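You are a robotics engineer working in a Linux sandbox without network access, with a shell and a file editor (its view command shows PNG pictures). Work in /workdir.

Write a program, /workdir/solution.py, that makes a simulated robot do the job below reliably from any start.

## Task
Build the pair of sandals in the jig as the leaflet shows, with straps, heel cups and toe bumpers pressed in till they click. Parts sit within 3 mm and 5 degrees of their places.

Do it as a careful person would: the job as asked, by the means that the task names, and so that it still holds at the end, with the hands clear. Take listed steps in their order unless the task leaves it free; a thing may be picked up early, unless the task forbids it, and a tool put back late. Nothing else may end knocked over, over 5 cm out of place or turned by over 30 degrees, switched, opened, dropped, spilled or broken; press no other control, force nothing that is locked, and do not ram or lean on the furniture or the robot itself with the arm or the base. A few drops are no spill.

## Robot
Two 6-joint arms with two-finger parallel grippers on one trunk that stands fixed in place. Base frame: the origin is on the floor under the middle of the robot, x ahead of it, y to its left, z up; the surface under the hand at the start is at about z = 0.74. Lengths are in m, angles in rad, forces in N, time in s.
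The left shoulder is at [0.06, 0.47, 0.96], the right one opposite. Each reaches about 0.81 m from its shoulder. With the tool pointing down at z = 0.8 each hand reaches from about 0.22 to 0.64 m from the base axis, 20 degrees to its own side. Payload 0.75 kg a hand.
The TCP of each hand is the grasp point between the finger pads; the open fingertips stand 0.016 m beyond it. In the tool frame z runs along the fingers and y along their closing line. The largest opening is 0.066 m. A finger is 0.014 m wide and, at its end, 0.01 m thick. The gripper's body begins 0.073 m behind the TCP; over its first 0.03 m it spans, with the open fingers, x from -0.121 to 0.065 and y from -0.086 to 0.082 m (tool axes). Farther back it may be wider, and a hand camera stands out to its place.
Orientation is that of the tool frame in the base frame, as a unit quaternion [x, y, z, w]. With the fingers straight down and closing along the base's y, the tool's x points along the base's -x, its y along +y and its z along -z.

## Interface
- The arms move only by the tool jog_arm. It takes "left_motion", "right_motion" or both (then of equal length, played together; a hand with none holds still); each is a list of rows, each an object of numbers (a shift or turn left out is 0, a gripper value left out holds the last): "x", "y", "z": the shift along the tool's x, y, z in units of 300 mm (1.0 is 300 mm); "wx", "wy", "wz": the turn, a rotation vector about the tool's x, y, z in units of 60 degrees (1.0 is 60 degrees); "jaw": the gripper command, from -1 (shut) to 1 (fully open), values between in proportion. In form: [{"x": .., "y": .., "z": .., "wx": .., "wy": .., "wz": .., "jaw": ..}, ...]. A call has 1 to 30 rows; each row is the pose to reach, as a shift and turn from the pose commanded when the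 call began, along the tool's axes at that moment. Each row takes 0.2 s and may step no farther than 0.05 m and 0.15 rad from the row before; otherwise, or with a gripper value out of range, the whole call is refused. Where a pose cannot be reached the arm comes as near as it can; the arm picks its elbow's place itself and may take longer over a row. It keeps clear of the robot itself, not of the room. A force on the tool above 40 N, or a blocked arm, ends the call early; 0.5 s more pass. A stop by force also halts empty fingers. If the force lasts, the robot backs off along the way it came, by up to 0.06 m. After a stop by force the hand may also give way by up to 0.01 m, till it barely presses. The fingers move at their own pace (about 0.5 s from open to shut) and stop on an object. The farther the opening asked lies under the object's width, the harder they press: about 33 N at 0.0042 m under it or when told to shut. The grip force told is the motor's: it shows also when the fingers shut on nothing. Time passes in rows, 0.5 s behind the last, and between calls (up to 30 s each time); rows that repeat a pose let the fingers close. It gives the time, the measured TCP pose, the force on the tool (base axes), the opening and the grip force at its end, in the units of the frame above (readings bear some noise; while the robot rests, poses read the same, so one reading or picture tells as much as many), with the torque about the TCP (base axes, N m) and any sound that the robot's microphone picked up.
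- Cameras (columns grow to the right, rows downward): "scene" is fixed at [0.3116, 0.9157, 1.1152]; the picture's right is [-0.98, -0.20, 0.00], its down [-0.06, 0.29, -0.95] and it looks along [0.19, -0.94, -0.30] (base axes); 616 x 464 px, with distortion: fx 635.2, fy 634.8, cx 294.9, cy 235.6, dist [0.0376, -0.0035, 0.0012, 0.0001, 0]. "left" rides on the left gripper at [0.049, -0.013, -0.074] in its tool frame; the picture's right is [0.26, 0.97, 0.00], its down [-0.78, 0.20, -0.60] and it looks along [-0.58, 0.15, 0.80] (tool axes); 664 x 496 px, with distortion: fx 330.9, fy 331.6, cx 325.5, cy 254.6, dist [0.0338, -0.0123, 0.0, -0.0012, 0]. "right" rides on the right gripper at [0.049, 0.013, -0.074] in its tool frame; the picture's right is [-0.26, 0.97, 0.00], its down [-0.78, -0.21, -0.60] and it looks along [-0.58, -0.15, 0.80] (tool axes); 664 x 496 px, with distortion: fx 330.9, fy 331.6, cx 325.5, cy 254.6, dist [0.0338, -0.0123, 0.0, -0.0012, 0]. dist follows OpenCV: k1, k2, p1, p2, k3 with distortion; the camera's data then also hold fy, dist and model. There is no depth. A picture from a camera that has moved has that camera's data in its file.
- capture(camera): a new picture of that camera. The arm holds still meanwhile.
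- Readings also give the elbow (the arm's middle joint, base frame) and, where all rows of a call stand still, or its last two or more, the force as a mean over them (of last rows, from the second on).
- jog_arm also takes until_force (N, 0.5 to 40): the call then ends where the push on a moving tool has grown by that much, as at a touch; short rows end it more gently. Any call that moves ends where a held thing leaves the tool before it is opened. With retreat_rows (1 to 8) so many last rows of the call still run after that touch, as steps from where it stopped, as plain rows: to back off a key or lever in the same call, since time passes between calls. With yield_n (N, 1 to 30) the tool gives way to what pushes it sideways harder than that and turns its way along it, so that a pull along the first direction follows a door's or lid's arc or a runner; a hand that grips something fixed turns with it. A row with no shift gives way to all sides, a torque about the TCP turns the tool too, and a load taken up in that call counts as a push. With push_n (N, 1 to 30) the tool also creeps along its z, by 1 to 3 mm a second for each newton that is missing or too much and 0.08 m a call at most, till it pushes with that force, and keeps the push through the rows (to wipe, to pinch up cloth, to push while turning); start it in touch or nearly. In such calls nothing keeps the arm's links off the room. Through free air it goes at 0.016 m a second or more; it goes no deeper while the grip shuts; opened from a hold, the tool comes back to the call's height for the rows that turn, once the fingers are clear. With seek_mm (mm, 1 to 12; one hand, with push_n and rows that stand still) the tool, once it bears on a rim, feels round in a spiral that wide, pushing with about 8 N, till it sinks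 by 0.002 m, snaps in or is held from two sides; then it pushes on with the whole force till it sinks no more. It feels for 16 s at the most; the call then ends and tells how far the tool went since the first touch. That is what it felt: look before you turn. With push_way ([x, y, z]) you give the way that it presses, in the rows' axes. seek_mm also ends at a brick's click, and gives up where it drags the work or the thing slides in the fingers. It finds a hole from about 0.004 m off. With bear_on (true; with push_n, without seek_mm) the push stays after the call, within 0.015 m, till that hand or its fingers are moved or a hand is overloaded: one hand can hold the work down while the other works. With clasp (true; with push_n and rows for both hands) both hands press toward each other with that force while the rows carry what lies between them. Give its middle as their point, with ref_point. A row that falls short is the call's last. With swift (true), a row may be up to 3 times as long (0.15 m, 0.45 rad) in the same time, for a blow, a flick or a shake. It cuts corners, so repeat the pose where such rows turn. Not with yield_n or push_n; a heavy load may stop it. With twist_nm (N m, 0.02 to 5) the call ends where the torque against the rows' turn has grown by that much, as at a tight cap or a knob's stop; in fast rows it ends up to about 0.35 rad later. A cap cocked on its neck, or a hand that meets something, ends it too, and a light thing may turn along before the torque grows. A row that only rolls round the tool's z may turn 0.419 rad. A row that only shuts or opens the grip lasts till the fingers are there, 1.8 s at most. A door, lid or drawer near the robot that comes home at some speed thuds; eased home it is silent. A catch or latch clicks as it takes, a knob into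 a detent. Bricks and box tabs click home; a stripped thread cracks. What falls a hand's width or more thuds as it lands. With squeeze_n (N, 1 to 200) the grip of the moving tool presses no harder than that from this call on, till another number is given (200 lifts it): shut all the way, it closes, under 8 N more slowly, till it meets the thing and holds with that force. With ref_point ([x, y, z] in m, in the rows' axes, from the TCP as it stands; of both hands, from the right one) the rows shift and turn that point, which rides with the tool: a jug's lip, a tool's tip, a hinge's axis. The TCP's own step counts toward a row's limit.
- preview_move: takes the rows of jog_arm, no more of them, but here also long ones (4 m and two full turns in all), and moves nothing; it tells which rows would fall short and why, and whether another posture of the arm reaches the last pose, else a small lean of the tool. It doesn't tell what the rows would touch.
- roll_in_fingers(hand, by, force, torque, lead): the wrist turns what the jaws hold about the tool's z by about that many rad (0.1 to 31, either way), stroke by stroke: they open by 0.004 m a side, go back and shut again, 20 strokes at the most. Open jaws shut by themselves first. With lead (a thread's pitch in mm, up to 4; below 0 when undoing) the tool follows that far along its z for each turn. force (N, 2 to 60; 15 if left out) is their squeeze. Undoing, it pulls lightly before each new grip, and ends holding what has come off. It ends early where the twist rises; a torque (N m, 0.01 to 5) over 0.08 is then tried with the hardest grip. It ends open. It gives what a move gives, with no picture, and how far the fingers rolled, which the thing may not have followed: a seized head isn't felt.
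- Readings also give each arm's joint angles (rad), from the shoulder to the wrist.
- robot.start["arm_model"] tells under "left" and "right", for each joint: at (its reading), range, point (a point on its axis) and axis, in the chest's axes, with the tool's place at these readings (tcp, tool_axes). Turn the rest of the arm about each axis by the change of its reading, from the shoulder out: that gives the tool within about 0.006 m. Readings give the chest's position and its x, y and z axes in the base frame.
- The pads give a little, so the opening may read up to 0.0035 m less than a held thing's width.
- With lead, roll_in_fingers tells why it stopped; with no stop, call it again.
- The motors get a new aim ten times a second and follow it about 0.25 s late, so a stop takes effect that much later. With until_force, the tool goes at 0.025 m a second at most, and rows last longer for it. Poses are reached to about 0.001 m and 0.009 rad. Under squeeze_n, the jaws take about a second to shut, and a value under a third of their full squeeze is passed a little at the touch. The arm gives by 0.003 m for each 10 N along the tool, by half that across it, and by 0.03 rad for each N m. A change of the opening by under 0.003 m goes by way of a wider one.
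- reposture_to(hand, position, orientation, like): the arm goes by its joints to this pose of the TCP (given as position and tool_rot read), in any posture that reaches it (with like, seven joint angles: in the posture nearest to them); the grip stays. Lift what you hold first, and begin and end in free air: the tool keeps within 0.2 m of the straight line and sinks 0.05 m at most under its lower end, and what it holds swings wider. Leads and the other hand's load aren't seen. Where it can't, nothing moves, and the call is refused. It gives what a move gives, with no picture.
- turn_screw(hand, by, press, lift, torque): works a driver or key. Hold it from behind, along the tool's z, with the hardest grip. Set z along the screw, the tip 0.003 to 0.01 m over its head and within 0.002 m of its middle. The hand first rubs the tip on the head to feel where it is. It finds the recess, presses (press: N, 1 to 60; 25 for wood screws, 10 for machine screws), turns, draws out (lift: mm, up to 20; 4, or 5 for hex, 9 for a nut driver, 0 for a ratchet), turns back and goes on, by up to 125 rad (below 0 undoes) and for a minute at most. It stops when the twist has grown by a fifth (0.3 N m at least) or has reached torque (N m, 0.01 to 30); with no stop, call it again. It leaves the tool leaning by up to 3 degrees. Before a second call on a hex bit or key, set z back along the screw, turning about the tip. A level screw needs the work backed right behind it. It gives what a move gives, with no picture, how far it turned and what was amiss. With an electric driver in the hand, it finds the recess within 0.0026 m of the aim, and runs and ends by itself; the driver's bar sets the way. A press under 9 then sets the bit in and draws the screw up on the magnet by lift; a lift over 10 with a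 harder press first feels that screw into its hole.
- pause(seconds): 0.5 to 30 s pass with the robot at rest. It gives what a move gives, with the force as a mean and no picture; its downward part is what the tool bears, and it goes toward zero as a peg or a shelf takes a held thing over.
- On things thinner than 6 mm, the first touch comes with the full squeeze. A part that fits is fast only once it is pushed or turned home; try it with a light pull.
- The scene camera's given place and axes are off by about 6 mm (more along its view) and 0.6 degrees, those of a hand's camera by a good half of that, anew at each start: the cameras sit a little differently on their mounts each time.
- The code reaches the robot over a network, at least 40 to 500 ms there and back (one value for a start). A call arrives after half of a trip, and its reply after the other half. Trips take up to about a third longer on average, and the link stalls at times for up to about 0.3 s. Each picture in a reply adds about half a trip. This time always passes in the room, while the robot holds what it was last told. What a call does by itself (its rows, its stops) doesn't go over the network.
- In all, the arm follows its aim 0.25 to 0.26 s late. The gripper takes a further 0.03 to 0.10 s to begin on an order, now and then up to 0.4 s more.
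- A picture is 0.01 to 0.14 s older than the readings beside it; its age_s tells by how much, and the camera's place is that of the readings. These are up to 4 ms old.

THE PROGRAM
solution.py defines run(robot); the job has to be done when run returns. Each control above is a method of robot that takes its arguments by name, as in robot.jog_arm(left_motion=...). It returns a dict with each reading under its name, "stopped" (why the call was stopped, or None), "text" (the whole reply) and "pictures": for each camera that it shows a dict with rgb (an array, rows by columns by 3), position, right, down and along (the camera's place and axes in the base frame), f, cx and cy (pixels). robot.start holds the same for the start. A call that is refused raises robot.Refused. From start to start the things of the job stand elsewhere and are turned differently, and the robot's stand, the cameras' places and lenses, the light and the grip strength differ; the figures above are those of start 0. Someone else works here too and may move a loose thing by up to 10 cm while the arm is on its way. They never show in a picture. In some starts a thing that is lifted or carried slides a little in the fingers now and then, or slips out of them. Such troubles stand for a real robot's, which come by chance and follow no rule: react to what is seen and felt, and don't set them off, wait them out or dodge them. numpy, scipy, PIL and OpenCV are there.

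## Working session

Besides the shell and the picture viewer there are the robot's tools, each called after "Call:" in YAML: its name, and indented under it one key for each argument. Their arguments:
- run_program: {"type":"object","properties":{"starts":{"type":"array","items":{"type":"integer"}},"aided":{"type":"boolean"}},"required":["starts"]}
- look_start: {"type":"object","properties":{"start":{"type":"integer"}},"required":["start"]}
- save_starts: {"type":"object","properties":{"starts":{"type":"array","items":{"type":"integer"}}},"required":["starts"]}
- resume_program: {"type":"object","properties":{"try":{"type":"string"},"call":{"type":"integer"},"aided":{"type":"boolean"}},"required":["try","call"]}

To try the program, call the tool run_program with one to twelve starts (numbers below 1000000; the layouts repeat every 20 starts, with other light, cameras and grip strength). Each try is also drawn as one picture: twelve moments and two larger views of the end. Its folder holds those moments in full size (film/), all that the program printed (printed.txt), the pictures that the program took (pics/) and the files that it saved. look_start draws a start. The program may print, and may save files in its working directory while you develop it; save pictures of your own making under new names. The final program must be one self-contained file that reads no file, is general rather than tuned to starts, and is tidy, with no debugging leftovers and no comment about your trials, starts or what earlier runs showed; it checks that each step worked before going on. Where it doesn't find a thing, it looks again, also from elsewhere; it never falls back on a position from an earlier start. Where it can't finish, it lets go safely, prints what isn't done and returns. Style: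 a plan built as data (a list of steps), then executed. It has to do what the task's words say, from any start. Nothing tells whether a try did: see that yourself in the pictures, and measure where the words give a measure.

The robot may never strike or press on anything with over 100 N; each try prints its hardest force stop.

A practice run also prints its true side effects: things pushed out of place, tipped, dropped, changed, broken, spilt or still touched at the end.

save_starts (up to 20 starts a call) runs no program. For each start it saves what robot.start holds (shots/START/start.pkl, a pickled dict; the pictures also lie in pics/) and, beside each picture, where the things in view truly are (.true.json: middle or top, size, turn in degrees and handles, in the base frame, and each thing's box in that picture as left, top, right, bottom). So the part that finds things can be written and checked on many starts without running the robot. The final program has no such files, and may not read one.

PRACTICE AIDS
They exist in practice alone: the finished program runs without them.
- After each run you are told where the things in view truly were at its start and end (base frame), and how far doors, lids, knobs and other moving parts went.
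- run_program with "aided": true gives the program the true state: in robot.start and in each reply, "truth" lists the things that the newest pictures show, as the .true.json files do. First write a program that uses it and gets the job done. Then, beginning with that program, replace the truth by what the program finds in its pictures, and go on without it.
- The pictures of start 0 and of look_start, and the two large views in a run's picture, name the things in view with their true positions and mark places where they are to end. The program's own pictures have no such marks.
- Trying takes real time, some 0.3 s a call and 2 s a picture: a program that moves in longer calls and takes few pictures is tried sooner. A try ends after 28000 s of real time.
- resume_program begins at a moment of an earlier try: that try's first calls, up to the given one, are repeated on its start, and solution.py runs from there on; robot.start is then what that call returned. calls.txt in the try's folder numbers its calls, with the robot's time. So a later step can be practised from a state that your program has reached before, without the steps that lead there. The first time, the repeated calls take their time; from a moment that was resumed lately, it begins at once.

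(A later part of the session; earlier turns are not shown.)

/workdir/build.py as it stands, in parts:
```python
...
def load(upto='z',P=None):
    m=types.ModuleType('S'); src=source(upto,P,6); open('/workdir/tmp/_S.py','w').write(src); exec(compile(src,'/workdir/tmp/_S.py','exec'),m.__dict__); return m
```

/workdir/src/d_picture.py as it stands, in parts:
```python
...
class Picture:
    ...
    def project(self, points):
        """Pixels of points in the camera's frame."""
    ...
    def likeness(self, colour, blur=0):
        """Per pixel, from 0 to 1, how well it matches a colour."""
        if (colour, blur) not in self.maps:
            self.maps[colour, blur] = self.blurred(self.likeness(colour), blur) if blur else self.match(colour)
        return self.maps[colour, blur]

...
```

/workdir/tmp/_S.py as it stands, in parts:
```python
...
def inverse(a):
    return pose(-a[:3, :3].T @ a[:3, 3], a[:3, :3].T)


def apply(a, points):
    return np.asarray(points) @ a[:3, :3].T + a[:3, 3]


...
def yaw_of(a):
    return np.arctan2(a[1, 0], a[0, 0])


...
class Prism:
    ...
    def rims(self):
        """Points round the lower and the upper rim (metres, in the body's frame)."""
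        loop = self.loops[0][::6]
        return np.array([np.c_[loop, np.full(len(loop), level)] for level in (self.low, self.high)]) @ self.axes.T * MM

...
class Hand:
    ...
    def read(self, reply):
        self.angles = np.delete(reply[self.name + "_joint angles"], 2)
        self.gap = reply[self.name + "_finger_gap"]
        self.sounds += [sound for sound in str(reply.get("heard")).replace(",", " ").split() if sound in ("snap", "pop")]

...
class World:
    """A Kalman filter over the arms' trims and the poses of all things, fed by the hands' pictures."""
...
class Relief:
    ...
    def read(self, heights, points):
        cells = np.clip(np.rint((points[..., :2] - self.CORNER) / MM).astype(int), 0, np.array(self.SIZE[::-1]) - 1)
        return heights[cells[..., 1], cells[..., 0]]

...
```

```bash
cd /workdir; cat src/g_plan.py src/h_job.py
```

```text
# ---------------------------------------------------------------- choosing a grasp

Hold = namedtuple("Hold", "contact width heading cost")
Grasp = namedtuple("Grasp", "cost hand symmetry tool width")
PAD = np.array([3.0, 0, 12]) * MM
GRIPPER_BLOCKS = [((-0.03, 0.035), 0.088, (-0.073, -0.103)), ((0.04, 0.065), 0.028, (-0.073, -0.095)),
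                  ((-0.121, -0.05), 0.04, (-0.085, -0.13))]


def cup_hold(skew):
    """Across the cup's wings; a hand that comes at it askew has to reach the farther wing, and to grip lower."""
    angle = skew * DEG
    beyond = max(19 * abs(np.sin(angle)) - 2.5, 0)
    contact = (7.5 + beyond * np.cos(angle), beyond * np.sin(angle), max(22 - 0.15 * abs(skew), 19))
    return Hold(contact, 40 * np.cos(angle) + 6, skew, 2 * abs(skew))


HOLDS = {"outsole": [Hold((-26, 0, 7.5), 54, 0, 0)],
         "footbed": [Hold((-26, 0, 7.5), 54, 0, 0)],
         "shank": [Hold((0, 0, 12), 10, 0, 0), Hold((0, 0, 12), 48, 90, 25), Hold((0, 0, 12), 48, -90, 25)],
         "heel cushion": [Hold((0, 0, 14), 22, 0, 0)],
         "ball cushion": [Hold((0, 0, 14), 22, 0, 0), Hold((0, 0, 14), 32, 90, 25), Hold((0, 0, 14), 32, -90, 25)],
         "heel cup": [cup_hold(sign * skew) for skew in (0, 8, 16, 20, 24) for sign in (1, -1)],
         "toe bumper": [Hold((-5.5, 0, 10), 44, skew, 3 * abs(skew)) for skew in (0, 6, -6, 12, -12)],
         "instep strap": [Hold((0, 0, 14), 48, 0, 0)],
         "middle strap": [Hold((0, 0, 10), 60, 0, 0)],
         "toe strap": [Hold((0, 0, 9), 60, 0, 0)]}


def symmetries(part):
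    """The turns that leave a part looking the same."""
    step = 15 if part.kind == "heel cushion" else 180 if part.kind in INSERTS or part.kind in ARCHES else 360
    return [pose(axes=rz(turn * DEG)) for turn in range(0, 360, step)]


def hand_points(opening):
    """Points on the fingers and on the front of the gripper's body, in the tool frame."""
    grid = np.meshgrid(np.linspace(0, 0.065, 17), np.linspace(0, 1, 6), np.linspace(0, 1, 4), (1, -1))
    back, across, out, side = (values.ravel() for values in grid)
    fingers = np.c_[-0.003 - 0.36 * back + across * (0.012 + 0.55 * back),
                    side * (opening / 2 + out * (0.005 + 0.42 * back)), 0.016 - back]
    blocks = [np.stack(np.meshgrid(np.linspace(*xs, 6), np.arange(-y, y + MM, 0.008), zs), -1).reshape(-1, 3)
              for xs, y, zs in GRIPPER_BLOCKS]
    return np.vstack([fingers, *blocks])


class Relief:
    """A map of how high the known things stand over the bench."""
    CORNER, SIZE = np.array([0.15, -0.75]), (1400, 750)

    def __init__(self, world, but=()):
        patches = []
        for body in world.known():
            if body not in but and not isinstance(body.parent, Hand):
                for rims in body.rims:
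                    rims = apply(world.place(body), rims)
                    cells = np.int32(np.rint((rims[..., :2] - self.CORNER) / MM))
                    level = abs(cells[0] - cells[1]).max() < 3
                    patches.append((rims[..., 2].max(), cells[1] if level else cv2.convexHull(np.vstack(cells))))
        leaflet = np.zeros(self.SIZE[1])
        if world.rack.pose is not None:
            leaflet = 1.5 * np.maximum(self.CORNER[0] + np.arange(self.SIZE[1]) * MM - world.rack.pose[0, 3] - 0.045, 0)
        self.maps = {0: np.tile(np.float32(TABLE + leaflet), (self.SIZE[0], 1))}
        for top, outline in sorted(patches, key=lambda patch: patch[0]):
            cv2.fillPoly(self.maps[0], [outline], top)

    def read(self, heights, points):
        cells = np.clip(np.rint((points[..., :2] - self.CORNER) / MM).astype(int), 0, np.array(self.SIZE[::-1]) - 1)
        return heights[cells[..., 1], cells[..., 0]]

    def under(self, points, margin=0):
        """The greatest height within a margin (mm) of each point; with a margin below 0, the least."""
        if margin not in self.maps:
            self.maps[margin] = (cv2.dilate if margin > 0 else cv2.erode)(self.maps[0], np.ones((2 * abs(margin) + 1,) * 2))
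        return self.read(self.maps[margin], points)

    def ground(self, points):
        """The heights of the broad surfaces, on which a thing may lie."""
        return self.read(cv2.morphologyEx(self.maps[0], cv2.MORPH_OPEN, np.ones((25, 25))), points)

    def room(self, points, margin=0):
        return float(np.min(points[..., 2] - self.under(points, margin)))

    def crowding(self, points):
        """A cost that grows as the points come near to things."""
        return sum(cost * (self.room(points, margin) < 0) for margin, cost in ((0, 150), (2, 30), (4, 5)))


def plan_grasp(world, hand, part, goal):
    """The most upright hold that the arm reaches both where the part is and where it goes, with room for the hand."""
    relief, best = Relief(world, [part]), Grasp(np.inf, hand, None, None, None)
    ends = [(world.place(part) @ symmetry, symmetry) for symmetry in symmetries(part)]
    for hold in HOLDS[part.kind]:
        points = hand_points(min(OPEN, (hold.width + 14) * MM))
        for tilt in range(10, 68, 3):
            tool = pose(np.array(hold.contact) * MM, attitude(hold.heading * DEG, tilt * DEG)) @ pose(-PAD)
            cost = tilt + hold.cost
            if cost < best.cost:
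                cost += 3000 * hand.strain(goal @ tool, 0.06 if part.kind in SOCKETS else 0.03)
                cost += relief.crowding(apply(goal @ tool, points) + UP * 0.002)
            for start, symmetry in ends:
                at = start @ tool
                total = cost + 25 * (1 - np.cos(np.arctan2(-at[0, 1], at[1, 1]) + 0.3 * hand.side))
                if total < best.cost:
                    total += relief.crowding(apply(at, points))
                if total < best.cost:
                    total += 3000 * hand.strain(at, 0.012) + 400 * hand.strain(at, 0.035)
                if total < best.cost:
                    best = Grasp(total, hand, symmetry, tool, hold.width * MM)
    return best


# ---------------------------------------------------------------- the job

Step = namedtuple("Step", "kind side")
PLAN = [Step("outsole", 1), Step("outsole", -1),
        Step("shank", -1), Step("shank", 1),
        Step("heel cushion", 1), Step("ball cushion", 1), Step("heel cushion", -1), Step("ball cushion", -1),
        Step("footbed", -1), Step("footbed", 1),
        Step("heel cup", -1), Step("heel cup", 1), Step("toe bumper", -1), Step("toe bumper", 1),
        Step("toe strap", 1), Step("middle strap", 1), Step("instep strap", 1),
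        Step("toe strap", -1), Step("middle strap", -1), Step("instep strap", -1)]

ENTRY = {"outsole": 7, "footbed": 13, **dict.fromkeys(INSERTS, 7), **dict.fromkeys(SOCKETS, PEG)}
TIP = np.array([7.0, 0, 16]) * MM
PUSHES = (5, 9, 13, 18, 24, 30)
LIGHT, FULL = 8, 200


class Builder:
    def __init__(self, robot):
        self.world = World(robot)
        self.hands = self.world.hands

    def note(self, *words):
        pass

    # ------------------------------------------------------------ looking round

    def lookout(self, hand, x, y, z=1.0):
        return pose([x, hand.side * y - 0.05, z], attitude(0, 0))

    def area(self, side):
        return BENCH[:2] + ((-0.05, BENCH[3]) if side > 0 else (BENCH[2], -0.05))

    def survey(self):
        world = self.world
        for hand in self.hands.values():
            hand.start_from(self.lookout(hand, 0.33, 0.19))
        for hand in self.hands.values():
            picture = world.snap(hand)
            if not calibrate_mount(hand, [picture]):
                raise Trouble("fingers not seen")
            picture.mask_fingers(hand.mount, hand.gap)
            if world.jig.pose is None:
                if not world.search(picture, hand, world.jig, BENCH):
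                    raise Trouble("jig not seen")
                world.put(world.rack, None, world.jig.pose @ pose([0.18, 0, 0]), spread([15, 15, 0.05], [0.02, 0.02, 2]))
                for (kind, side), part in world.parts.items():
                    if kind in SOCKETS:
                        world.put(part, world.rack, rack_place(kind, side), SEATED)
            else:
                world.track(picture, hand, world.jig)
            for body in [world.rack] + [p for p in world.known() if p.parent is world.rack and p.side == hand.side]:
                world.track(picture, hand, body)
            loose = [p for (kind, side), p in world.parts.items() if side == hand.side and kind not in SOCKETS]
            for x, y in ((0.36, 0.36), (0.42, 0.36), (0.30, 0.30)):
                for part in loose:
                    if part.pose is None:
                        world.search(picture, hand, part, self.area(hand.side))
                if all(part.pose is not None for part in loose) and x != 0.36:
                    break
                hand.move(self.lookout(hand, x, y))
                picture = world.look(hand, distance=0.6)
            self.note("survey", hand.name, [(str(p), p.quality and round(p.quality, 2), p.pose is not None and np.round(p.pose[:2, 3], 4)) for p in loose])

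    def locate(self, part):
        """Seeks a part that is not where it was."""
        world, hand = self.world, self.hands[part.side]
        part.pose = None
        self.park(self.hands[-hand.side])
        for x, y in ((0.36, 0.33), (0.42, 0.40), (0.30, 0.25), (0.42, 0.22)):
            self.travel(hand, self.lookout(hand, x, y, 0.97))
            picture = world.look(hand, distance=0.6)
            if world.search(picture, hand, part, self.area(part.side)):
                self.note("located", str(part), part.quality, part.pose[:2, 3])
                return
        raise Trouble(f"the {part} is nowhere to be seen")

    # ------------------------------------------------------------ moving about

    def travel(self, hand, target):
        """Goes up, over everything on the way, and down to the target or as near above it as is safe."""
        relief, tool, points = Relief(self.world), hand.tool, hand_points(hand.opening)
        if hand.load is not None:
            points = np.vstack([points, apply(hand.load.pose, hand.load.points[::3])])
        way = [nudged(tool, difference(target, tool) * share) for share in np.linspace(0, 1, 25)]
        height = max(at[2, 3] - relief.room(apply(at, points), 15) for at in way) + 0.012
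        if tool[2, 3] < height - 0.004:
            hand.move(shifted(tool, UP * (height - tool[2, 3])))
        hand.move(shifted(target, UP * max(0, height - target[2, 3])))

    def park(self, hand):
        if hand.side * (hand.tool[1, 3] + 0.05) < 0.25:
            self.travel(hand, pose([0.38, hand.side * 0.3 - 0.05, 0.92], attitude(0, 10 * DEG)))

    def reach(self, hand, target, tolerance):
        for _ in range(3):
            hand.move(target, GENTLE)
            miss = difference(hand.tool, target)
            self.note("reach", np.round(miss[:3] / MM, 1), np.round(miss[3:] / DEG, 1))
            if norm(miss[:3]) < tolerance:
                break
        return norm(miss[:3])

    # ------------------------------------------------------------ picking

    def base_of(self, part):
        """What a part is fitted into."""
        if part.kind == "outsole":
            return self.world.jig
        return self.world.parts["footbed" if part.kind in SOCKETS else "outsole", part.side]

    def goal(self, part):
        return self.world.place(self.base_of(part)) @ seat(part.kind, part.side)

    def choose_grasp(self, part):
        grasp = plan_grasp(self.world, self.hands[part.side], part, self.goal(part))
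        if grasp.cost > 70:
            grasp = min(grasp, plan_grasp(self.world, self.hands[-part.side], part, self.goal(part)), key=lambda g: g.cost)
        part.pose = part.pose @ grasp.symmetry
        self.note("grasp", str(part), grasp.hand.name, round(grasp.cost), "tilt", round(np.arccos(-grasp.tool[2, 2]) / DEG),
                  "skew", round(np.arctan2(-grasp.tool[0, 1], grasp.tool[1, 1]) / DEG))
        return grasp

    def pick(self, part):
        world = self.world
        for _ in range(4):
            grasp = self.choose_grasp(part)
            hand, expected = grasp.hand, world.place(part)
            self.park(self.hands[-hand.side])
            hand.opening = min(OPEN, grasp.width + 0.014)
            rise = UP * (apply(expected, part.points)[:, 2].max() + 0.03 - (expected @ grasp.tool)[2, 3])
            self.travel(hand, shifted(expected @ grasp.tool, rise))
            if norm(difference(hand.tool, shifted(expected @ grasp.tool, rise))[:3]) > 0.008:
                hand.move(shifted(expected @ grasp.tool, rise))
            world.look(hand, part, FOUND if part.parent is None else SEATED)
            moved = difference(world.place(part), expected)
            self.note("seen", part.quality, np.round(moved / np.repeat([MM, DEG], 3), 1))
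            if (part.quality or 0) < GOOD:
                self.locate(part)
            elif norm(moved[:2]) < 0.012 and abs(moved[5]) < 10 * DEG:
                break
        else:
            raise Trouble(f"the {part} does not stay in view")
        target = world.place(part) @ grasp.tool
        if norm(difference(hand.tool, target)[:2]) > 0.003:
            hand.move(shifted(target, rise - UP * 0.008))
        if self.reach(hand, target, 1.5 * MM) > 5 * MM:
            hand.release(hand.opening, 0.03)
            raise Trouble(f"the hand did not get to the {part}")
        hand.squeeze = LIGHT if part.kind in SOCKETS else FULL
        hand.set_fingers(0)
        self.note("gap", hand.gap, grasp.width)
        if not -0.006 < hand.gap - grasp.width < 0.004:
            raise Trouble(f"the fingers did not close on the {part}")
        if part.parent is None:
            middle = inverse(hand.tool) @ world.place(part)
            part.pose = shifted(part.pose, -hand.tool[:3, 1] * apply(middle, apply(grasp.tool, PAD))[1])
        world.look(hand, part, spread([2, 2, 0], [0, 0, 4]) if part.parent is None else SEATED)
        sunk = ENTRY[part.kind] * (part.parent is not None)
        world.hand_over(part, hand, HELD * 4)
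        hand.load = part
        self.note("held", part.quality, np.round(difference(inverse(part.pose), grasp.tool) / np.repeat([MM, DEG], 3), 1))
        if sunk:
            start = hand.tool
            hand.move(shifted(start, UP * (sunk + 8) * MM), SLOW)
            self.note("drawn", np.round(difference(hand.tool, start)[:3] / MM, 1), hand.gap)
            if hand.tool[2, 3] - start[2, 3] < sunk * MM:
                hand.move(start, SLOW)
                hand.load = None
                world.put(part, world.rack, rack_place(part.kind, part.side), SEATED)
                hand.release(grasp.width + 0.014, 0.04)
                raise Trouble(f"the {part} jammed in the rack")
        hand.squeeze = FULL
        return grasp

    # ------------------------------------------------------------ fitting

    def miss(self, part):
        """How far the part is from its seat: mm and degrees."""
        return difference(self.world.place(part), self.goal(part)) / np.repeat([MM, DEG], 3)

    def tool_for(self, part, height, aside=(0, 0)):
        return shifted(self.goal(part), np.r_[aside, height] * MM) @ inverse(part.pose)

    def check_hold(self, hand, grasp):
        if hand.gap < grasp.width - 0.008:
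            raise Trouble(f"the {hand.load} slipped from the fingers")

    def line_up(self, hand, grasp, height, aside):
        """Hovers with the part over its seat until the camera shows it true."""
        part = hand.load

        def error():
            miss = self.miss(part)
            return norm(miss[:2] - aside) + abs(miss[5]) * DEG * np.abs(part.box[:, :2]).max() / MM

        for _ in range(4):
            for attempt in range(5):
                hand.approach(self.tool_for(part, height, aside))
                self.check_hold(hand, grasp)
                self.note("  try", np.round(self.miss(part), 1))
                if error() < 0.7 + 0.2 * attempt:
                    break
            picture = self.world.look(hand)
            self.note("hover", np.round(self.miss(part), 1), part.quality, len(picture.seen))
            if error() < 1.2:
                break

    def sink(self, hand, height, push, aside=(0, 0)):
        hand.move(self.tool_for(hand.load, height, aside), SLOW, push)
        self.note("sink", height, push, np.round(self.miss(hand.load), 1), hand.sounds)
        return self.miss(hand.load)[2]

    def fit_in(self, grasp):
        world, hand = self.world, grasp.hand
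        part, entry = hand.load, ENTRY[hand.load.kind]
        hover = entry + (5 if part.radius > 0.05 else 4)
        self.travel(hand, self.tool_for(part, hover + 6))
        self.check_hold(hand, grasp)
        world.look(hand)
        for aside in ((0, 0), (0, 0), (1.2, 0), (-1.2, 0), (0, 1.2), (0, -1.2)):
            self.line_up(hand, grasp, hover, aside)
            if self.sink(hand, entry - 4.5, 1.5, aside) < entry - 3:
                break
            world.look(hand)
            self.note("blocked", np.round(self.miss(part), 1))
            if self.miss(part)[2] < entry - 3:
                break
        hand.sounds.clear()
        for push in PUSHES if part.kind in SOCKETS else (4, 8):
            if self.sink(hand, 0, push) < 1 and part.kind not in SOCKETS or "snap" in hand.sounds:
                break
        self.let_go(hand, OPEN if part.kind in SOCKETS else grasp.width + 0.014)
        world.look(hand, part, spread([2, 2, 3], [2, 2, 2]))
        self.note("placed", str(part), np.round(self.miss(part), 1), part.quality, hand.sounds)
        if part.kind in SOCKETS and hand.sounds != ["snap"]:
            self.press(part)

    def let_go(self, hand, opening):
        world, part = self.world, hand.load
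        top = apply(world.place(part), part.points)[:, 2].max()
        world.hand_over(part, self.base_of(part), spread([1, 1, 2], [1.5, 1.5, 1]))
        hand.load = None
        hand.release(opening, top + 0.028 - hand.tool[2, 3])

    def press(self, part):
        """Presses a pegged part home with the tips of the shut fingers. Tells whether it clicked."""
        world, hand = self.world, self.hands[part.side]
        self.park(self.hands[-hand.side])
        spot = pose([WALLS[part.kind][0][-1][0] * MM if part.kind in WALLS else 0, 0, part.box[1, 2]])
        tools = [spot @ pose(axes=attitude(0, tilt * DEG)) @ pose(-TIP) for tilt in range(10, 60, 3)]
        tool = min(tools, key=lambda tool: hand.strain(self.goal(part) @ tool, 0.06))
        hand.opening = 0
        self.travel(hand, shifted(self.goal(part) @ tool, UP * 0.02))
        world.look(hand)
        for _ in range(4):
            hand.approach(shifted(world.place(part) @ tool, UP * 0.007))
            miss = difference(hand.tool, world.place(part) @ tool)[:3]
            self.note("press", str(part), part.quality, np.round(self.miss(part), 1), np.round(miss / MM, 1))
            if norm(miss[:2]) < 1.5 * MM:
                break
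        hand.sounds.clear()
        for push in (5, 10, 16):
            hand.move(self.goal(part) @ tool, SLOW, push)
            self.note("  pushed", push, np.round(difference(hand.tool, self.goal(part) @ tool)[:3] / MM, 1), hand.sounds)
            if hand.sounds:
                break
        hand.release(0, 0.025)
        world.look(hand, part, spread([1, 1, 2], [1, 1, 1]))
        self.note("  after", np.round(self.miss(part), 1), hand.sounds)
        return hand.sounds[-1:] == ["snap"]

    def do(self, step):
        part = self.world.parts[step.kind, step.side]
        for _ in range(3):
            try:
                if part.pose is None:
                    self.locate(part)
                return self.fit_in(self.pick(part))
            except Trouble as trouble:
                self.note("TROUBLE", trouble)
                for hand in self.hands.values():
                    hand.squeeze = FULL
                    if hand.load is not None or hand.opening == 0:
                        hand.load = None
                        self.world.put(part, None, None, NOTHING)
                        hand.set_fingers(OPEN)
                        hand.move(shifted(hand.tool, UP * 0.05))


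def run(robot):
    builder = Builder(robot)
    builder.survey()
    for step in PLAN:
        builder.do(step)
    for hand in builder.hands.values():
        builder.park(hand)
```

```bash
cd /workdir; cat dev.py build.py mk.py; cat tmp/s1.py tmp/lk.py tmp/rec.py tmp/h1.py; cat params.json | tr -d ' \n' | head -c 3000
```

```text
# ================= development harness (not part of the final program)
import pickle as _pk, time as _tm, sys as _sys, os as _os, traceback as _tb


class _Rec:
    def __init__(self, robot):
        self._r, self.start, self.Refused, self.n, self.t, self.pics = robot, robot.start, robot.Refused, 0, 0, 0
        self.f, self.last = open("rec.pkl", "wb"), robot.start
        self._dump("start", {}, robot.start)

    def _dump(self, name, kw, r):
        r = dict(r)
        if r.get("pictures"):
            r["pictures"] = {c: dict(p, rgb=cv2.imencode(".png", p["rgb"], [cv2.IMWRITE_PNG_COMPRESSION, 1])[1]) for c, p in r["pictures"].items()}
        _pk.dump((name, kw, r), self.f); self.f.flush()

    def __getattr__(self, name):
        def call(**kw):
            r = getattr(self._r, name)(**kw)
            self.n += 1; self.t = r.get("time", self.t); self.pics += name == "capture"
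            self.last = r if name != "capture" else self.last
            if r.get("stopped") or r.get("heard") or "out of reach" in r["text"]:
                print(f"   !! [{self.n}]", r.get("stopped"), r.get("heard"), "REACH" * ("out of reach" in r["text"]), r.get("left_contact_force"), r.get("right_contact_force"))
            self._dump(name, kw, r)
            return r
        return call


def _note(self, *words):
    r = self.world.robot
    print(f"[{r.n}]", *[round(w, 4 if w < 0.07 else 2) if isinstance(w, float) else w for w in words], flush=True)


Builder.note = _note


def _state(b):
    w = b.world
    name = lambda t: None if t is None else t.name if isinstance(t, Hand) else str(t)
    return dict(cov=w.covariance, hands={h.name: dict({k: v for k, v in vars(h).items() if k not in ("robot", "load")}, load=name(h.load)) for h in w.hands.values()},
                bodies={str(x): (name(x.parent), x.pose) for x in w.bodies},
                extra={k: [name(x) for x in v] for k, v in vars(b).items() if isinstance(v, (list, set))})


def _restore(b, path):
    st, w = _pk.load(open(path, "rb")), b.world
    things = {None: None, **{h.name: h for h in w.hands.values()}, **{str(x): x for x in w.bodies}}
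    w.covariance = st["cov"]
    for h in w.hands.values():
        vars(h).update(st["hands"][h.name]); h.load = things[h.load]
    for x in w.bodies:
        x.parent, x.pose = things[st["bodies"][str(x)][0]], st["bodies"][str(x)][1]
    for k, v in st["extra"].items():
        if hasattr(b, k): setattr(b, k, type(getattr(b, k))(things[x] for x in v))


_do = Builder.do


def _do2(self, step):
    if _os.path.isdir("."):
        _pk.dump(_state(self), open(f"state_{self.world.robot.n}.pkl", "wb"))
    self.note("== STEP", *step)
    out = _do(self, step)
    _pk.dump(_state(self), open(f"state_{self.world.robot.n}.pkl", "wb"))
    return out


Builder.do = _do2
_run = run


def run(robot):
    np.set_printoptions(suppress=True, linewidth=200)
    cv2.setNumThreads(1)
    t = _tm.time()
    out, rec = _sys.stdout, _Rec(robot)
    _sys.stdout = open("log.txt", "w")
    try:
        _run(rec)
    except BaseException:
        _tb.print_exc(file=_sys.stdout)
        print("CRASH", _tb.format_exc()[-300:], file=out)
    _sys.stdout.close()
    _sys.stdout = out
    print("calls", rec.n, "pics", rec.pics, "real", round(_tm.time() - t), "cpu", round(_tm.process_time()))
import glob,sys,types
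sys.path.insert(0,'/workdir')
import params
def source(upto='z',P=None,nd=2):
    return params.fill(''.join(open(f).read() for f in sorted(glob.glob('/workdir/src/*.py')) if f.split('/')[-1][0]<=upto),P or params.P,nd)
def load(upto='z',P=None):
    m=types.ModuleType('S'); src=source(upto,P,6); open('/workdir/tmp/_S.py','w').write(src); exec(compile(src,'/workdir/tmp/_S.py','exec'),m.__dict__); return m
import build,sys
src=build.source()
if 'final' not in sys.argv: src='import os\nfor _k in("OMP_NUM_THREADS","OPENBLAS_NUM_THREADS"): os.environ[_k]="1"\n'+src+open('/workdir/dev.py').read()
open('/workdir/solution.py','w').write(src); compile(src,'solution.py','exec'); print(len(src.split('\n')),'lines')
# offline survey on recorded pictures: first two pictures of each hand
import sys,time; sys.path[:0]=['/workdir','/workdir/tmp']
import build,rec,numpy as np,cv2
cv2.setNumThreads(1); S=build.load(); np.set_printoptions(suppress=True,precision=1,linewidth=200)
for d in sys.argv[1:]:
    R=rec.load(d); t0=time.process_time()
    class Rb:
        start=R[0][2]
        def capture(s,camera): return dict(pictures={camera:rec.shot(s.reply,camera)})
    rb=Rb(); w=S.World(rb); out=[]; T=R[0][2]['truth']
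    for hand in w.hands.values():
        calls=[i for i,(n,kw,r) in enumerate(R[:14]) if n=='capture' and kw['camera']==hand.name][:2]
        loose=[p for (k,s),p in w.parts.items() if s==hand.side and k not in S.SOCKETS]
        for j,i in enumerate(calls):
            k=i
            while R[k][0]=='capture': k-=1
            hand.read(R[k][2]); rb.reply=R[i][2]
            if j==0:
                p=w.snap(hand); assert S.calibrate_mount(hand,[p]); p.mask_fingers(hand.mount,hand.gap)
                if w.jig.pose is None:
                    assert w.search(p,hand,w.jig,S.BENCH)
                    w.put(w.rack,None,w.jig.pose@S.pose([0.18,0,0]),S.spread([15,15,.05],[.02,.02,2]))
                    for (kind,side),part in w.parts.items():
                        if kind in S.SOCKETS: w.put(part,w.rack,S.rack_place(kind,side),S.SEATED)
                else: w.track(p,hand,w.jig)
                for b in [w.rack]+[q for q in w.known() if q.parent is w.rack and q.side==hand.side]: w.track(p,hand,b)
                continue
            p=w.look(hand,distance=0.6)
            area=(0.26,0.62)+((0.06,S.BENCH[3]) if hand.side>0 else (S.BENCH[2],-0.16))
            for part in loose:
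                if part.pose is None: w.search(p,hand,part,area)
        tj=[t for t in T if t['name']==hand.name+' outsole'][0]
        for part in loose:
            if part.pose is None: out.append(f'{part.kind[:4]}:MISSING'); continue
            c=S.apply(part.pose,part.middle); t=min([t for t in T if t['name'].endswith(part.kind)],key=lambda t:np.linalg.norm(c-t['centre']))
            e=(c-t['centre'])[:2]*1e3
            if part.kind=='outsole': e0=e
            dy=(S.yaw_of(part.pose)/S.DEG-t['yaw']+90)%180-90 if part.kind in S.INSERTS else (S.yaw_of(part.pose)/S.DEG-t['yaw']+180)%360-180
            bad=np.linalg.norm(e-e0)>14 or abs(dy)>10 and part.kind!='heel cushion'
            out.append(f'{part.kind[:4]}:{part.quality or 0:.2f}'+(f' BAD{e-e0}{dy:.0f}' if bad else ''))
    print(d,'jig %.2f'%(w.jig.quality or 0),*out,'%.0fs'%(time.process_time()-t0),flush=True)
# re-runs recorded looks with the present code
import pickle,sys,numpy as np,cv2
sys.path[:0]=['/workdir','/workdir/tmp']; import build,rec
S=build.load(); np.set_printoptions(suppress=True,precision=1,linewidth=200)
_R={}; _L={}
def R(d):
    if d not in _R: _R.clear(); _R[d]=rec.load(d)
    return _R[d]
def looks(d):
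    if d not in _L: _L.clear(); _L[d]={e['n']:e for e in pickle.load(open(f'/workdir/runs/{d}/looks.pkl','rb'))}
    return _L[d]
class Rb:
    def capture(s,camera): return dict(pictures={camera:rec.shot(s.reply,camera)})
W=[]
def world(d,n):
    e=looks(d)[n]; rb=Rb(); rb.start=R(d)[0][2]; rb.reply=R(d)[n][2]
    if not W: W.append(S.World(rb))
    w=W[0]; w.robot=rb; st=e['before']; w.covariance=st['cov'].copy(); w.random=np.random.default_rng(0)
    T={None:None,**{h.name:h for h in w.hands.values()},**{str(b):b for b in w.bodies}}
    for h in w.hands.values():
        vars(h).update(st['hands'][h.name]); h.trim=h.trim.copy(); h.load=T[h.load]
    for b in w.bodies:
        b.parent,b.pose=T[st['bodies'][str(b)][0]],st['bodies'][str(b)][1]; b.quality=None
    return w,T[e['hand']],T,e
def overlay(w,hand,p,body,zoom=3,half=80,view=None):
    back=S.inverse(hand.camera); views={b:back@w.place(b) for b in w.known()}
    if view is not None: views[body]=view
    c=p.contour(body,list(views),views); off,cl=p.find_edges(c,3)
    mid=np.clip(c.pixel.mean(0),half,p.size-half).astype(int)-half
    crop=lambda im:cv2.resize(im[mid[1]:mid[1]+2*half,mid[0]:mid[0]+2*half],None,fx=zoom,fy=zoom,interpolation=cv2.INTER_CUBIC)
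    im=crop(np.uint8(np.clip(p.rgb[...,::-1],0,255)))
    for px,ac,o,k in zip(c.pixel,c.across,off,cl):
        a=(px-mid+.5)*zoom; cv2.circle(im,tuple(a.astype(int).tolist()),1,(0,255,0) if k>.25 and abs(o)<1.3 else (0,0,255),-1)
        if k>.1: cv2.line(im,tuple(a.astype(int).tolist()),tuple((a+ac*o*zoom).astype(int).tolist()),(0,255,255))
    lk=crop(np.uint8(np.dstack([p.likeness(body.prisms[0].colour)*255*p.clear]*3)))
    return np.vstack([im,lk])
if __name__=='__main__':
    ims=[]
    for a in sys.argv[1:]:
        d,n,name=a.split(':'); w,hand,T,e=world('018_start'+d,int(n))
        p=w.look(hand,T[e['subject']],e['extra']); im=overlay(w,hand,p,T[name],2,90); cv2.putText(im,a+' %.2f'%(T[name].quality or 0),(3,14),0,.45,(0,255,255)); ims.append(im)
    cv2.imwrite('m1.png',np.hstack(ims))
import pickle,cv2,numpy as np
def load(d,pics=False):
    out=[]
    with open(f'/workdir/runs/{d}/rec.pkl','rb') as f:
        while True:
            try: n,kw,r=pickle.load(f)
            except (EOFError,pickle.UnpicklingError): break
            out.append((n,kw,r))
    return out
def shot(r,c=None):
    c=c or list(r['pictures'])[0]
    p=r['pictures'][c]; return dict(p,rgb=cv2.imdecode(p['rgb'],1))
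import pickle,sys,numpy as np
sys.path[:0]=['/workdir']; import build; S=build.load()
np.set_printoptions(suppress=True,precision=1,linewidth=200)
from collections import defaultdict
B={str(b):b for b in [S.Body(k,s,S.part_prisms(k,s)) for k in S.COLOURS for s in (1,-1)]}
def truth_of(e,name):
    b=B[name]; c=S.apply(e['places'][name],b.middle)
    ts=[t for t in e['truth'] if t['name'].endswith(b.kind)]
    if not ts: return None
    t=min(ts,key=lambda t:np.linalg.norm(np.array(t['centre'])-c)); return (c-np.array(t['centre']))*1e3,t
G=defaultdict(list)
if __name__=='__main__':
  for s in range(4,16):
    L=pickle.load(open(f'/workdir/runs/018_start{s}/looks.pkl','rb'))
    for e in L:
        if e['caller']=='line_up' and e['load']:
            b=B[e['load']]; base=e['load'].split()[0]+(' footbed' if b.kind in S.SOCKETS else ' outsole')
            if b.kind=='outsole': continue
            a,c=truth_of(e,e['load']),truth_of(e,base)
            if a and c and np.linalg.norm(a[0]-c[0])<25 and np.linalg.norm(c[0])<40: G[b.kind].append((s,e['n'],a[0]-c[0],e['quality'][e['load']]))
  for k,v in G.items():
    a=np.array([x[2] for x in v]); m=np.median(a,0)
    print(k,len(v),'median',m,'sd',a.std(0),'q %.2f'%np.median([x[3] or 0 for x in v]),'worst',[(x[0],x[1],x[2]-m) for x in sorted(v,key=lambda x:-np.linalg.norm(x[2]-m))[:4] if np.linalg.norm(x[2]-m)>2.2])
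{"sole":[[-100.8840860475977,-0.12158734729561219],[-97.96576131371778,10.719324175699068],[-90.61113349144472,18.903852270853044],[-79.81839993384081,23.545680354283686],[-66.00313726121173,25.538676592350214],[-50.02230758197201,25.661897726459426],[-34.942428538440446,25.506313647237125],[-19.921090436234234,26.84843685169085],[-4.814911833234285,29.281542397365005],[8.118289578196132,31.80492834824059],[19.994299196563496,33.00017770212558],[34.94894033705866,32.04766109556793],[50.00404188852094,30.168077017998534],[64.9700812636985,25.49573728054918],[79.82034320938506,18.847687613208763],[91.70911684796347,10.57016727661361],[99.13669688084632,0.5819920367585126],[102.17400133874624,-9.102712437039624],[99.0420037273198,-20.242241681639584],[90.34510754171554,-29.05188323203878],[78.12726335412383,-33.96593048869053],[62.93792868380558,-36.71248737781682],[47.95389829242293,-37.79021286332025],[33.087929928955276,-36.59926977882181],[18.141934509125548,-34.636776213120385],[5.047810093809483,-30.54841439493183],[-9.93167054952078,-28.084656105448108],[-27.976693498238905,-26.22261956068781],[-46.84965256558623,-24.93224588455377],[-64.93614340062275,-26.023279519229344],[-79.73920477855893,-23.990083101013422],[-90.56369911481718,-19.481001976601032],[-97.91629552616521,-11.173641205638571]],"heel":[-64.1564159155239,-0.20797674253060291],"shank":[-15.204369846246445,-0.0010335874494229857],"ball":[36.796010799686336,-2.58931845873107],"ballr":10.319775574123838,"cuph":[[-83.2,17.4],[-83.2,-18.0],[-92.7,-0.3]],"bumh":[[84.4,9.5],[84.4,-23.7],[93.3,-7.1]],"insh":[[-13.2,21.0],[-13.2,-21.0]],"midh":[[18.8,26.2],[18.8,-28.0]],"toeh":[[50.8,23.1],[50.8,-31.0]],"hole":6.350737640691622,"tread":5.0,"solebev":0.01,"bedbev":0.09557801081096144,"nest":[-0.9235907626122555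,62.240328496376215],"plate":[243.91172177048054,235.9090104865739,5.364324007565106],"plater":8.12467705775228,"ribgap":0.8942118498864036,"ribw":9.072857044713272,"ribh":7.074908594558574,"ribbev":1.7476888071759513,"ribends":[-59.40405777200667,53.02871227479278],"rack":[840.7012044435513,39.35215136097961,22.789951746909583],"rackr":4.0,"rackbev":0.6,"slots":[43.091864676348116,126.18181688178676,209.2385934930596,292.31133974337695,375.6515977712581],"cupx":-1.249898228369729,"bumx":-0.38271946672162915,"peg":17.529344471280336,"pegd":5.595997585969995,"pegbev":1.4172023948796404,"cup":[[7.883250868102567,19.740538274261585],[-0.6937463047893815,13.105403448439079],[-4.221082069332453,6.511290509144581],[-5.127704120017951,0]],"cupw":5.960062367528985,"cuptop":33.59508214395128,"cupbev":1.9745199973490957,"bum":[[-5.529562791168233,18.41422822502895],[1.3175064381288437,13.474678984840713],[5.120543390019718,7.435317239541394],[6.584460428239337,0]],"bumw":5.848001788730983,"bumtop":17.78096891428645,"bumbev":1.2,"ins":[[21.560903238953667,0.0],[20.94116081254448,14.570990144567377],[19.229090210185703,27.652367246594665],[14.149640778680975,39.17520992344383],[8.2427813454906
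```

```bash
cd /workdir/tmp; export OMP_NUM_THREADS=1 MALLOC_TRIM_THRESHOLD_=2000000000 MALLOC_MMAP_THRESHOLD_=2000000000; cat > d1.py <<'EOF'
import sys,time; sys.path[:0]=['/workdir','/workdir/tmp']
import build,rec,numpy as np,cv2
S=build.load(); np.set_printoptions(suppress=True,precision=3,linewidth=200)
src=open('s1.py').read()
oc=S.World.candidates; of=S.World.fit
def c(self,p,h,b,*a):
    r=oc(self,p,h,b,*a); print('cand',b,[(x[:3,3],round(S.yaw_of(x)/S.DEG)) for x in r]); return r
def f(self,p,h,b,e):
    r=of(self,p,h,b,e)
    if b.kind in('outsole',): print('  fit',b,r and (r.quality,r.count))
    return r
S.World.candidates=c; S.World.fit=f
build.load=lambda:S
exec(src)
EOF
python d1.py 011_start0 2>&1 | tail -30
```

```text
cand jig [(array([ 0.5, -0. ,  0.7]), -10), (array([ 0.5, -0. ,  0.7]), 0), (array([ 0.4, -0. ,  0.7]), -10), (array([ 0.4, -0. ,  0.7]), -20), (array([ 0.5, -0. ,  0.7]), 30)]
cand left outsole [(array([0.4, 0.1, 0.7]), 180), (array([0.4, 0.1, 0.7]), 0), (array([0.4, 0.2, 0.7]), 120), (array([0.5, 0.2, 0.7]), -72), (array([0.4, 0.1, 0.7]), 12)]
  fit left outsole (0.11125235188312312, 21.694208617209007)
  fit left outsole (0.103186293252863, 19.811768304549698)
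  fit left outsole (0.13292572726394425, 34.95946627041734)
  fit left outsole (0.05317644440351034, 14.09175776693024)
  fit left outsole (0.08840229091669713, 16.177619237755575)
cand left footbed [(array([0.4, 0.3, 0.7]), -12), (array([0.4, 0.3, 0.7]), 180)]
cand left shank [(array([0.5, 0.4, 0.7]), 156), (array([0.5, 0.4, 0.7]), -24)]
cand left heel cushion [(array([0.5, 0.4, 0.7]), -12), (array([0.5, 0.4, 0.7]), 36), (array([0.5, 0.4, 0.7]), -60), (array([0.5, 0.4, 0.7]), 156), (array([0.5, 0.4, 0.7]), -132)]
cand left ball cushion [(array([0.6, 0.4, 0.7]), 12), (array([0.6, 0.4, 0.7]), 180), (array([0.6, 0.4, 0.7]), -132), (array([0.6, 0.4, 0.7]), 60), (array([0.6, 0.4, 0.7]), -36)]
Traceback (most recent call last):
  File "/workdir/tmp/d1.py", line 14, in <module>
    exec(src)
    ~~~~^^^^^
  File "<string>", line 39, in <module>
NameError: name 'e0' is not defined. Did you mean: 't0'?
```

```bash
cd /workdir/tmp; export OMP_NUM_THREADS=1 MALLOC_TRIM_THRESHOLD_=2000000000 MALLOC_MMAP_THRESHOLD_=2000000000; cat > d1.py <<'EOF'
import sys,time; sys.path[:0]=['/workdir','/workdir/tmp']
import build,rec,numpy as np,cv2
S=build.load(); np.set_printoptions(suppress=True,precision=3,linewidth=200)
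src=open('s1.py').read()
oc=S.World.candidates
def c(self,p,h,b,*a):
    r=oc(self,p,h,b,*a)
    if b.kind=='outsole':
        im=np.hstack([np.uint8(np.clip(p.rgb[...,::-1],0,255)),np.uint8(np.dstack([p.likeness('white')*p.clear*255]*3))]); 
        for x in r:
            px=p.project(S.apply(S.inverse(h.camera)@x,b.rims[0][1])); cv2.polylines(im,[np.int32(px)],True,(0,0,255))
        cv2.imwrite('m1.png',im); sys.exit()
    return r
S.World.candidates=c
build.load=lambda:S
exec(src)
EOF
python d1.py 011_start0 2>&1 | tail -30; grep -n "def candidates" -A45 /tmp/src_bak_2/f_world.py | head -80;  grep -n "def search" -A45 /tmp/src_bak_2/f_world.py | head -60
```

```text
255:    def candidates(self, picture, hand, body, area, turns):
256-        """Poses on the bench at which the body's top view matches the colours best."""
257-        cell, prism = np.clip(body.radius / 30, 2 * MM, 4 * MM), body.prisms[0]
258-        xs, ys = np.meshgrid(np.arange(*area[:2], cell), np.arange(*area[2:], cell))
259-        points = np.dstack([xs, ys, np.full(xs.shape, TABLE + 0.8 * prism.high * MM)])
260-        free = ~self.occupied(points, [other for other in self.known() if other not in picture.seen])
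261-        points = apply(inverse(hand.camera), points)
262-        pixels = picture.project(points)
263-        like = np.float32(sample(picture.likeness(prism.colour) * picture.clear, pixels) * (points[..., 2] > 0.03) * free)
264-        offsets = np.arange(-int(body.radius / cell) - 5, int(body.radius / cell) + 6) * cell
265-        spots = np.dstack([*np.meshgrid(offsets, offsets), np.full((len(offsets),) * 2, prism.high * MM / 2)])
266-        found = []
267-        for turn in turns:
268-            inside = np.float32(prism.depth(spots @ rz(turn) / MM) > 0)
269-            ring = cv2.dilate(inside, np.ones((7, 7))) - inside
270-            scores = cv2.filter2D(like, -1, inside / inside.sum() - 0.8 * ring / ring.sum(), borderType=cv2.BORDER_CONSTANT)
271-            for _ in range(2):
272-                at = np.unravel_index(np.argmax(scores), scores.shape)
273-                found.append((scores[at], xs[at], ys[at], turn))
274-                scores[np.hypot(xs - xs[at], ys - ys[at]) < 0.03] = 0
275-        chosen = []
276-        for score, x, y, turn in sorted(found, reverse=True):
277-            new = all(np.hypot(x - c[0, 3], y - c[1, 3]) > 0.015 or np.cos(turn - yaw_of(c)) < 0 for c in chosen)
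278-            if new and score > max(0.1, 0.6 * max(found)[0]):
279-                chosen.append(pose([x, y, TABLE], rz(turn)))
280-        return chosen[:4]
281-
282-    def search(self, picture, hand, body, area):
283-        """Seeks a thing anywhere in an area (x from, x to, y from, y to) of the picture."""
284-        half, step = {"jig": (30, 10), "heel cushion": (0, 1), "shank": (90, 15), "ball cushion": (90, 20)}.get(body.kind, (180, 12))
285-        twin, doubt = self.parts.get((body.kind, -body.side)), FOUND * (25 if body is self.jig else 1)
286-        trials = []
287-        for guess in self.candidates(picture, hand, body, area, np.arange(-half, half + 1, step) * DEG):
288-            if twin is None or twin.pose is None or norm(self.place(twin)[:3, 3] - guess[:3, 3]) > 0.025:
289-                self.put(body, None, guess, doubt)
290-                fit = self.fit(picture, hand, body, NOTHING)
291-                if fit and fit.quality > 0.7 and fit.count > (100 if body.radius > 0.05 else 20):
292-                    trials.append((fit.quality, fit, guess))
293-        if not trials:
294-            body.pose = None
295-            return False
296-        _, fit, guess = max(trials, key=lambda trial: trial[0])
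297-        self.put(body, None, guess, doubt)
298-        self.accept(hand, body, fit, NOTHING)
299-        body.quality = fit.quality
300-        picture.seen.add(body)
282:    def search(self, picture, hand, body, area):
283-        """Seeks a thing anywhere in an area (x from, x to, y from, y to) of the picture."""
284-        half, step = {"jig": (30, 10), "heel cushion": (0, 1), "shank": (90, 15), "ball cushion": (90, 20)}.get(body.kind, (180, 12))
285-        twin, doubt = self.parts.get((body.kind, -body.side)), FOUND * (25 if body is self.jig else 1)
286-        trials = []
287-        for guess in self.candidates(picture, hand, body, area, np.arange(-half, half + 1, step) * DEG):
288-            if twin is None or twin.pose is None or norm(self.place(twin)[:3, 3] - guess[:3, 3]) > 0.025:
289-                self.put(body, None, guess, doubt)
290-                fit = self.fit(picture, hand, body, NOTHING)
291-                if fit and fit.quality > 0.7 and fit.count > (100 if body.radius > 0.05 else 20):
292-                    trials.append((fit.quality, fit, guess))
293-        if not trials:
294-            body.pose = None
295-            return False
296-        _, fit, guess = max(trials, key=lambda trial: trial[0])
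297-        self.put(body, None, guess, doubt)
298-        self.accept(hand, body, fit, NOTHING)
299-        body.quality = fit.quality
300-        picture.seen.add(body)
301-        return True
302-
303-
```

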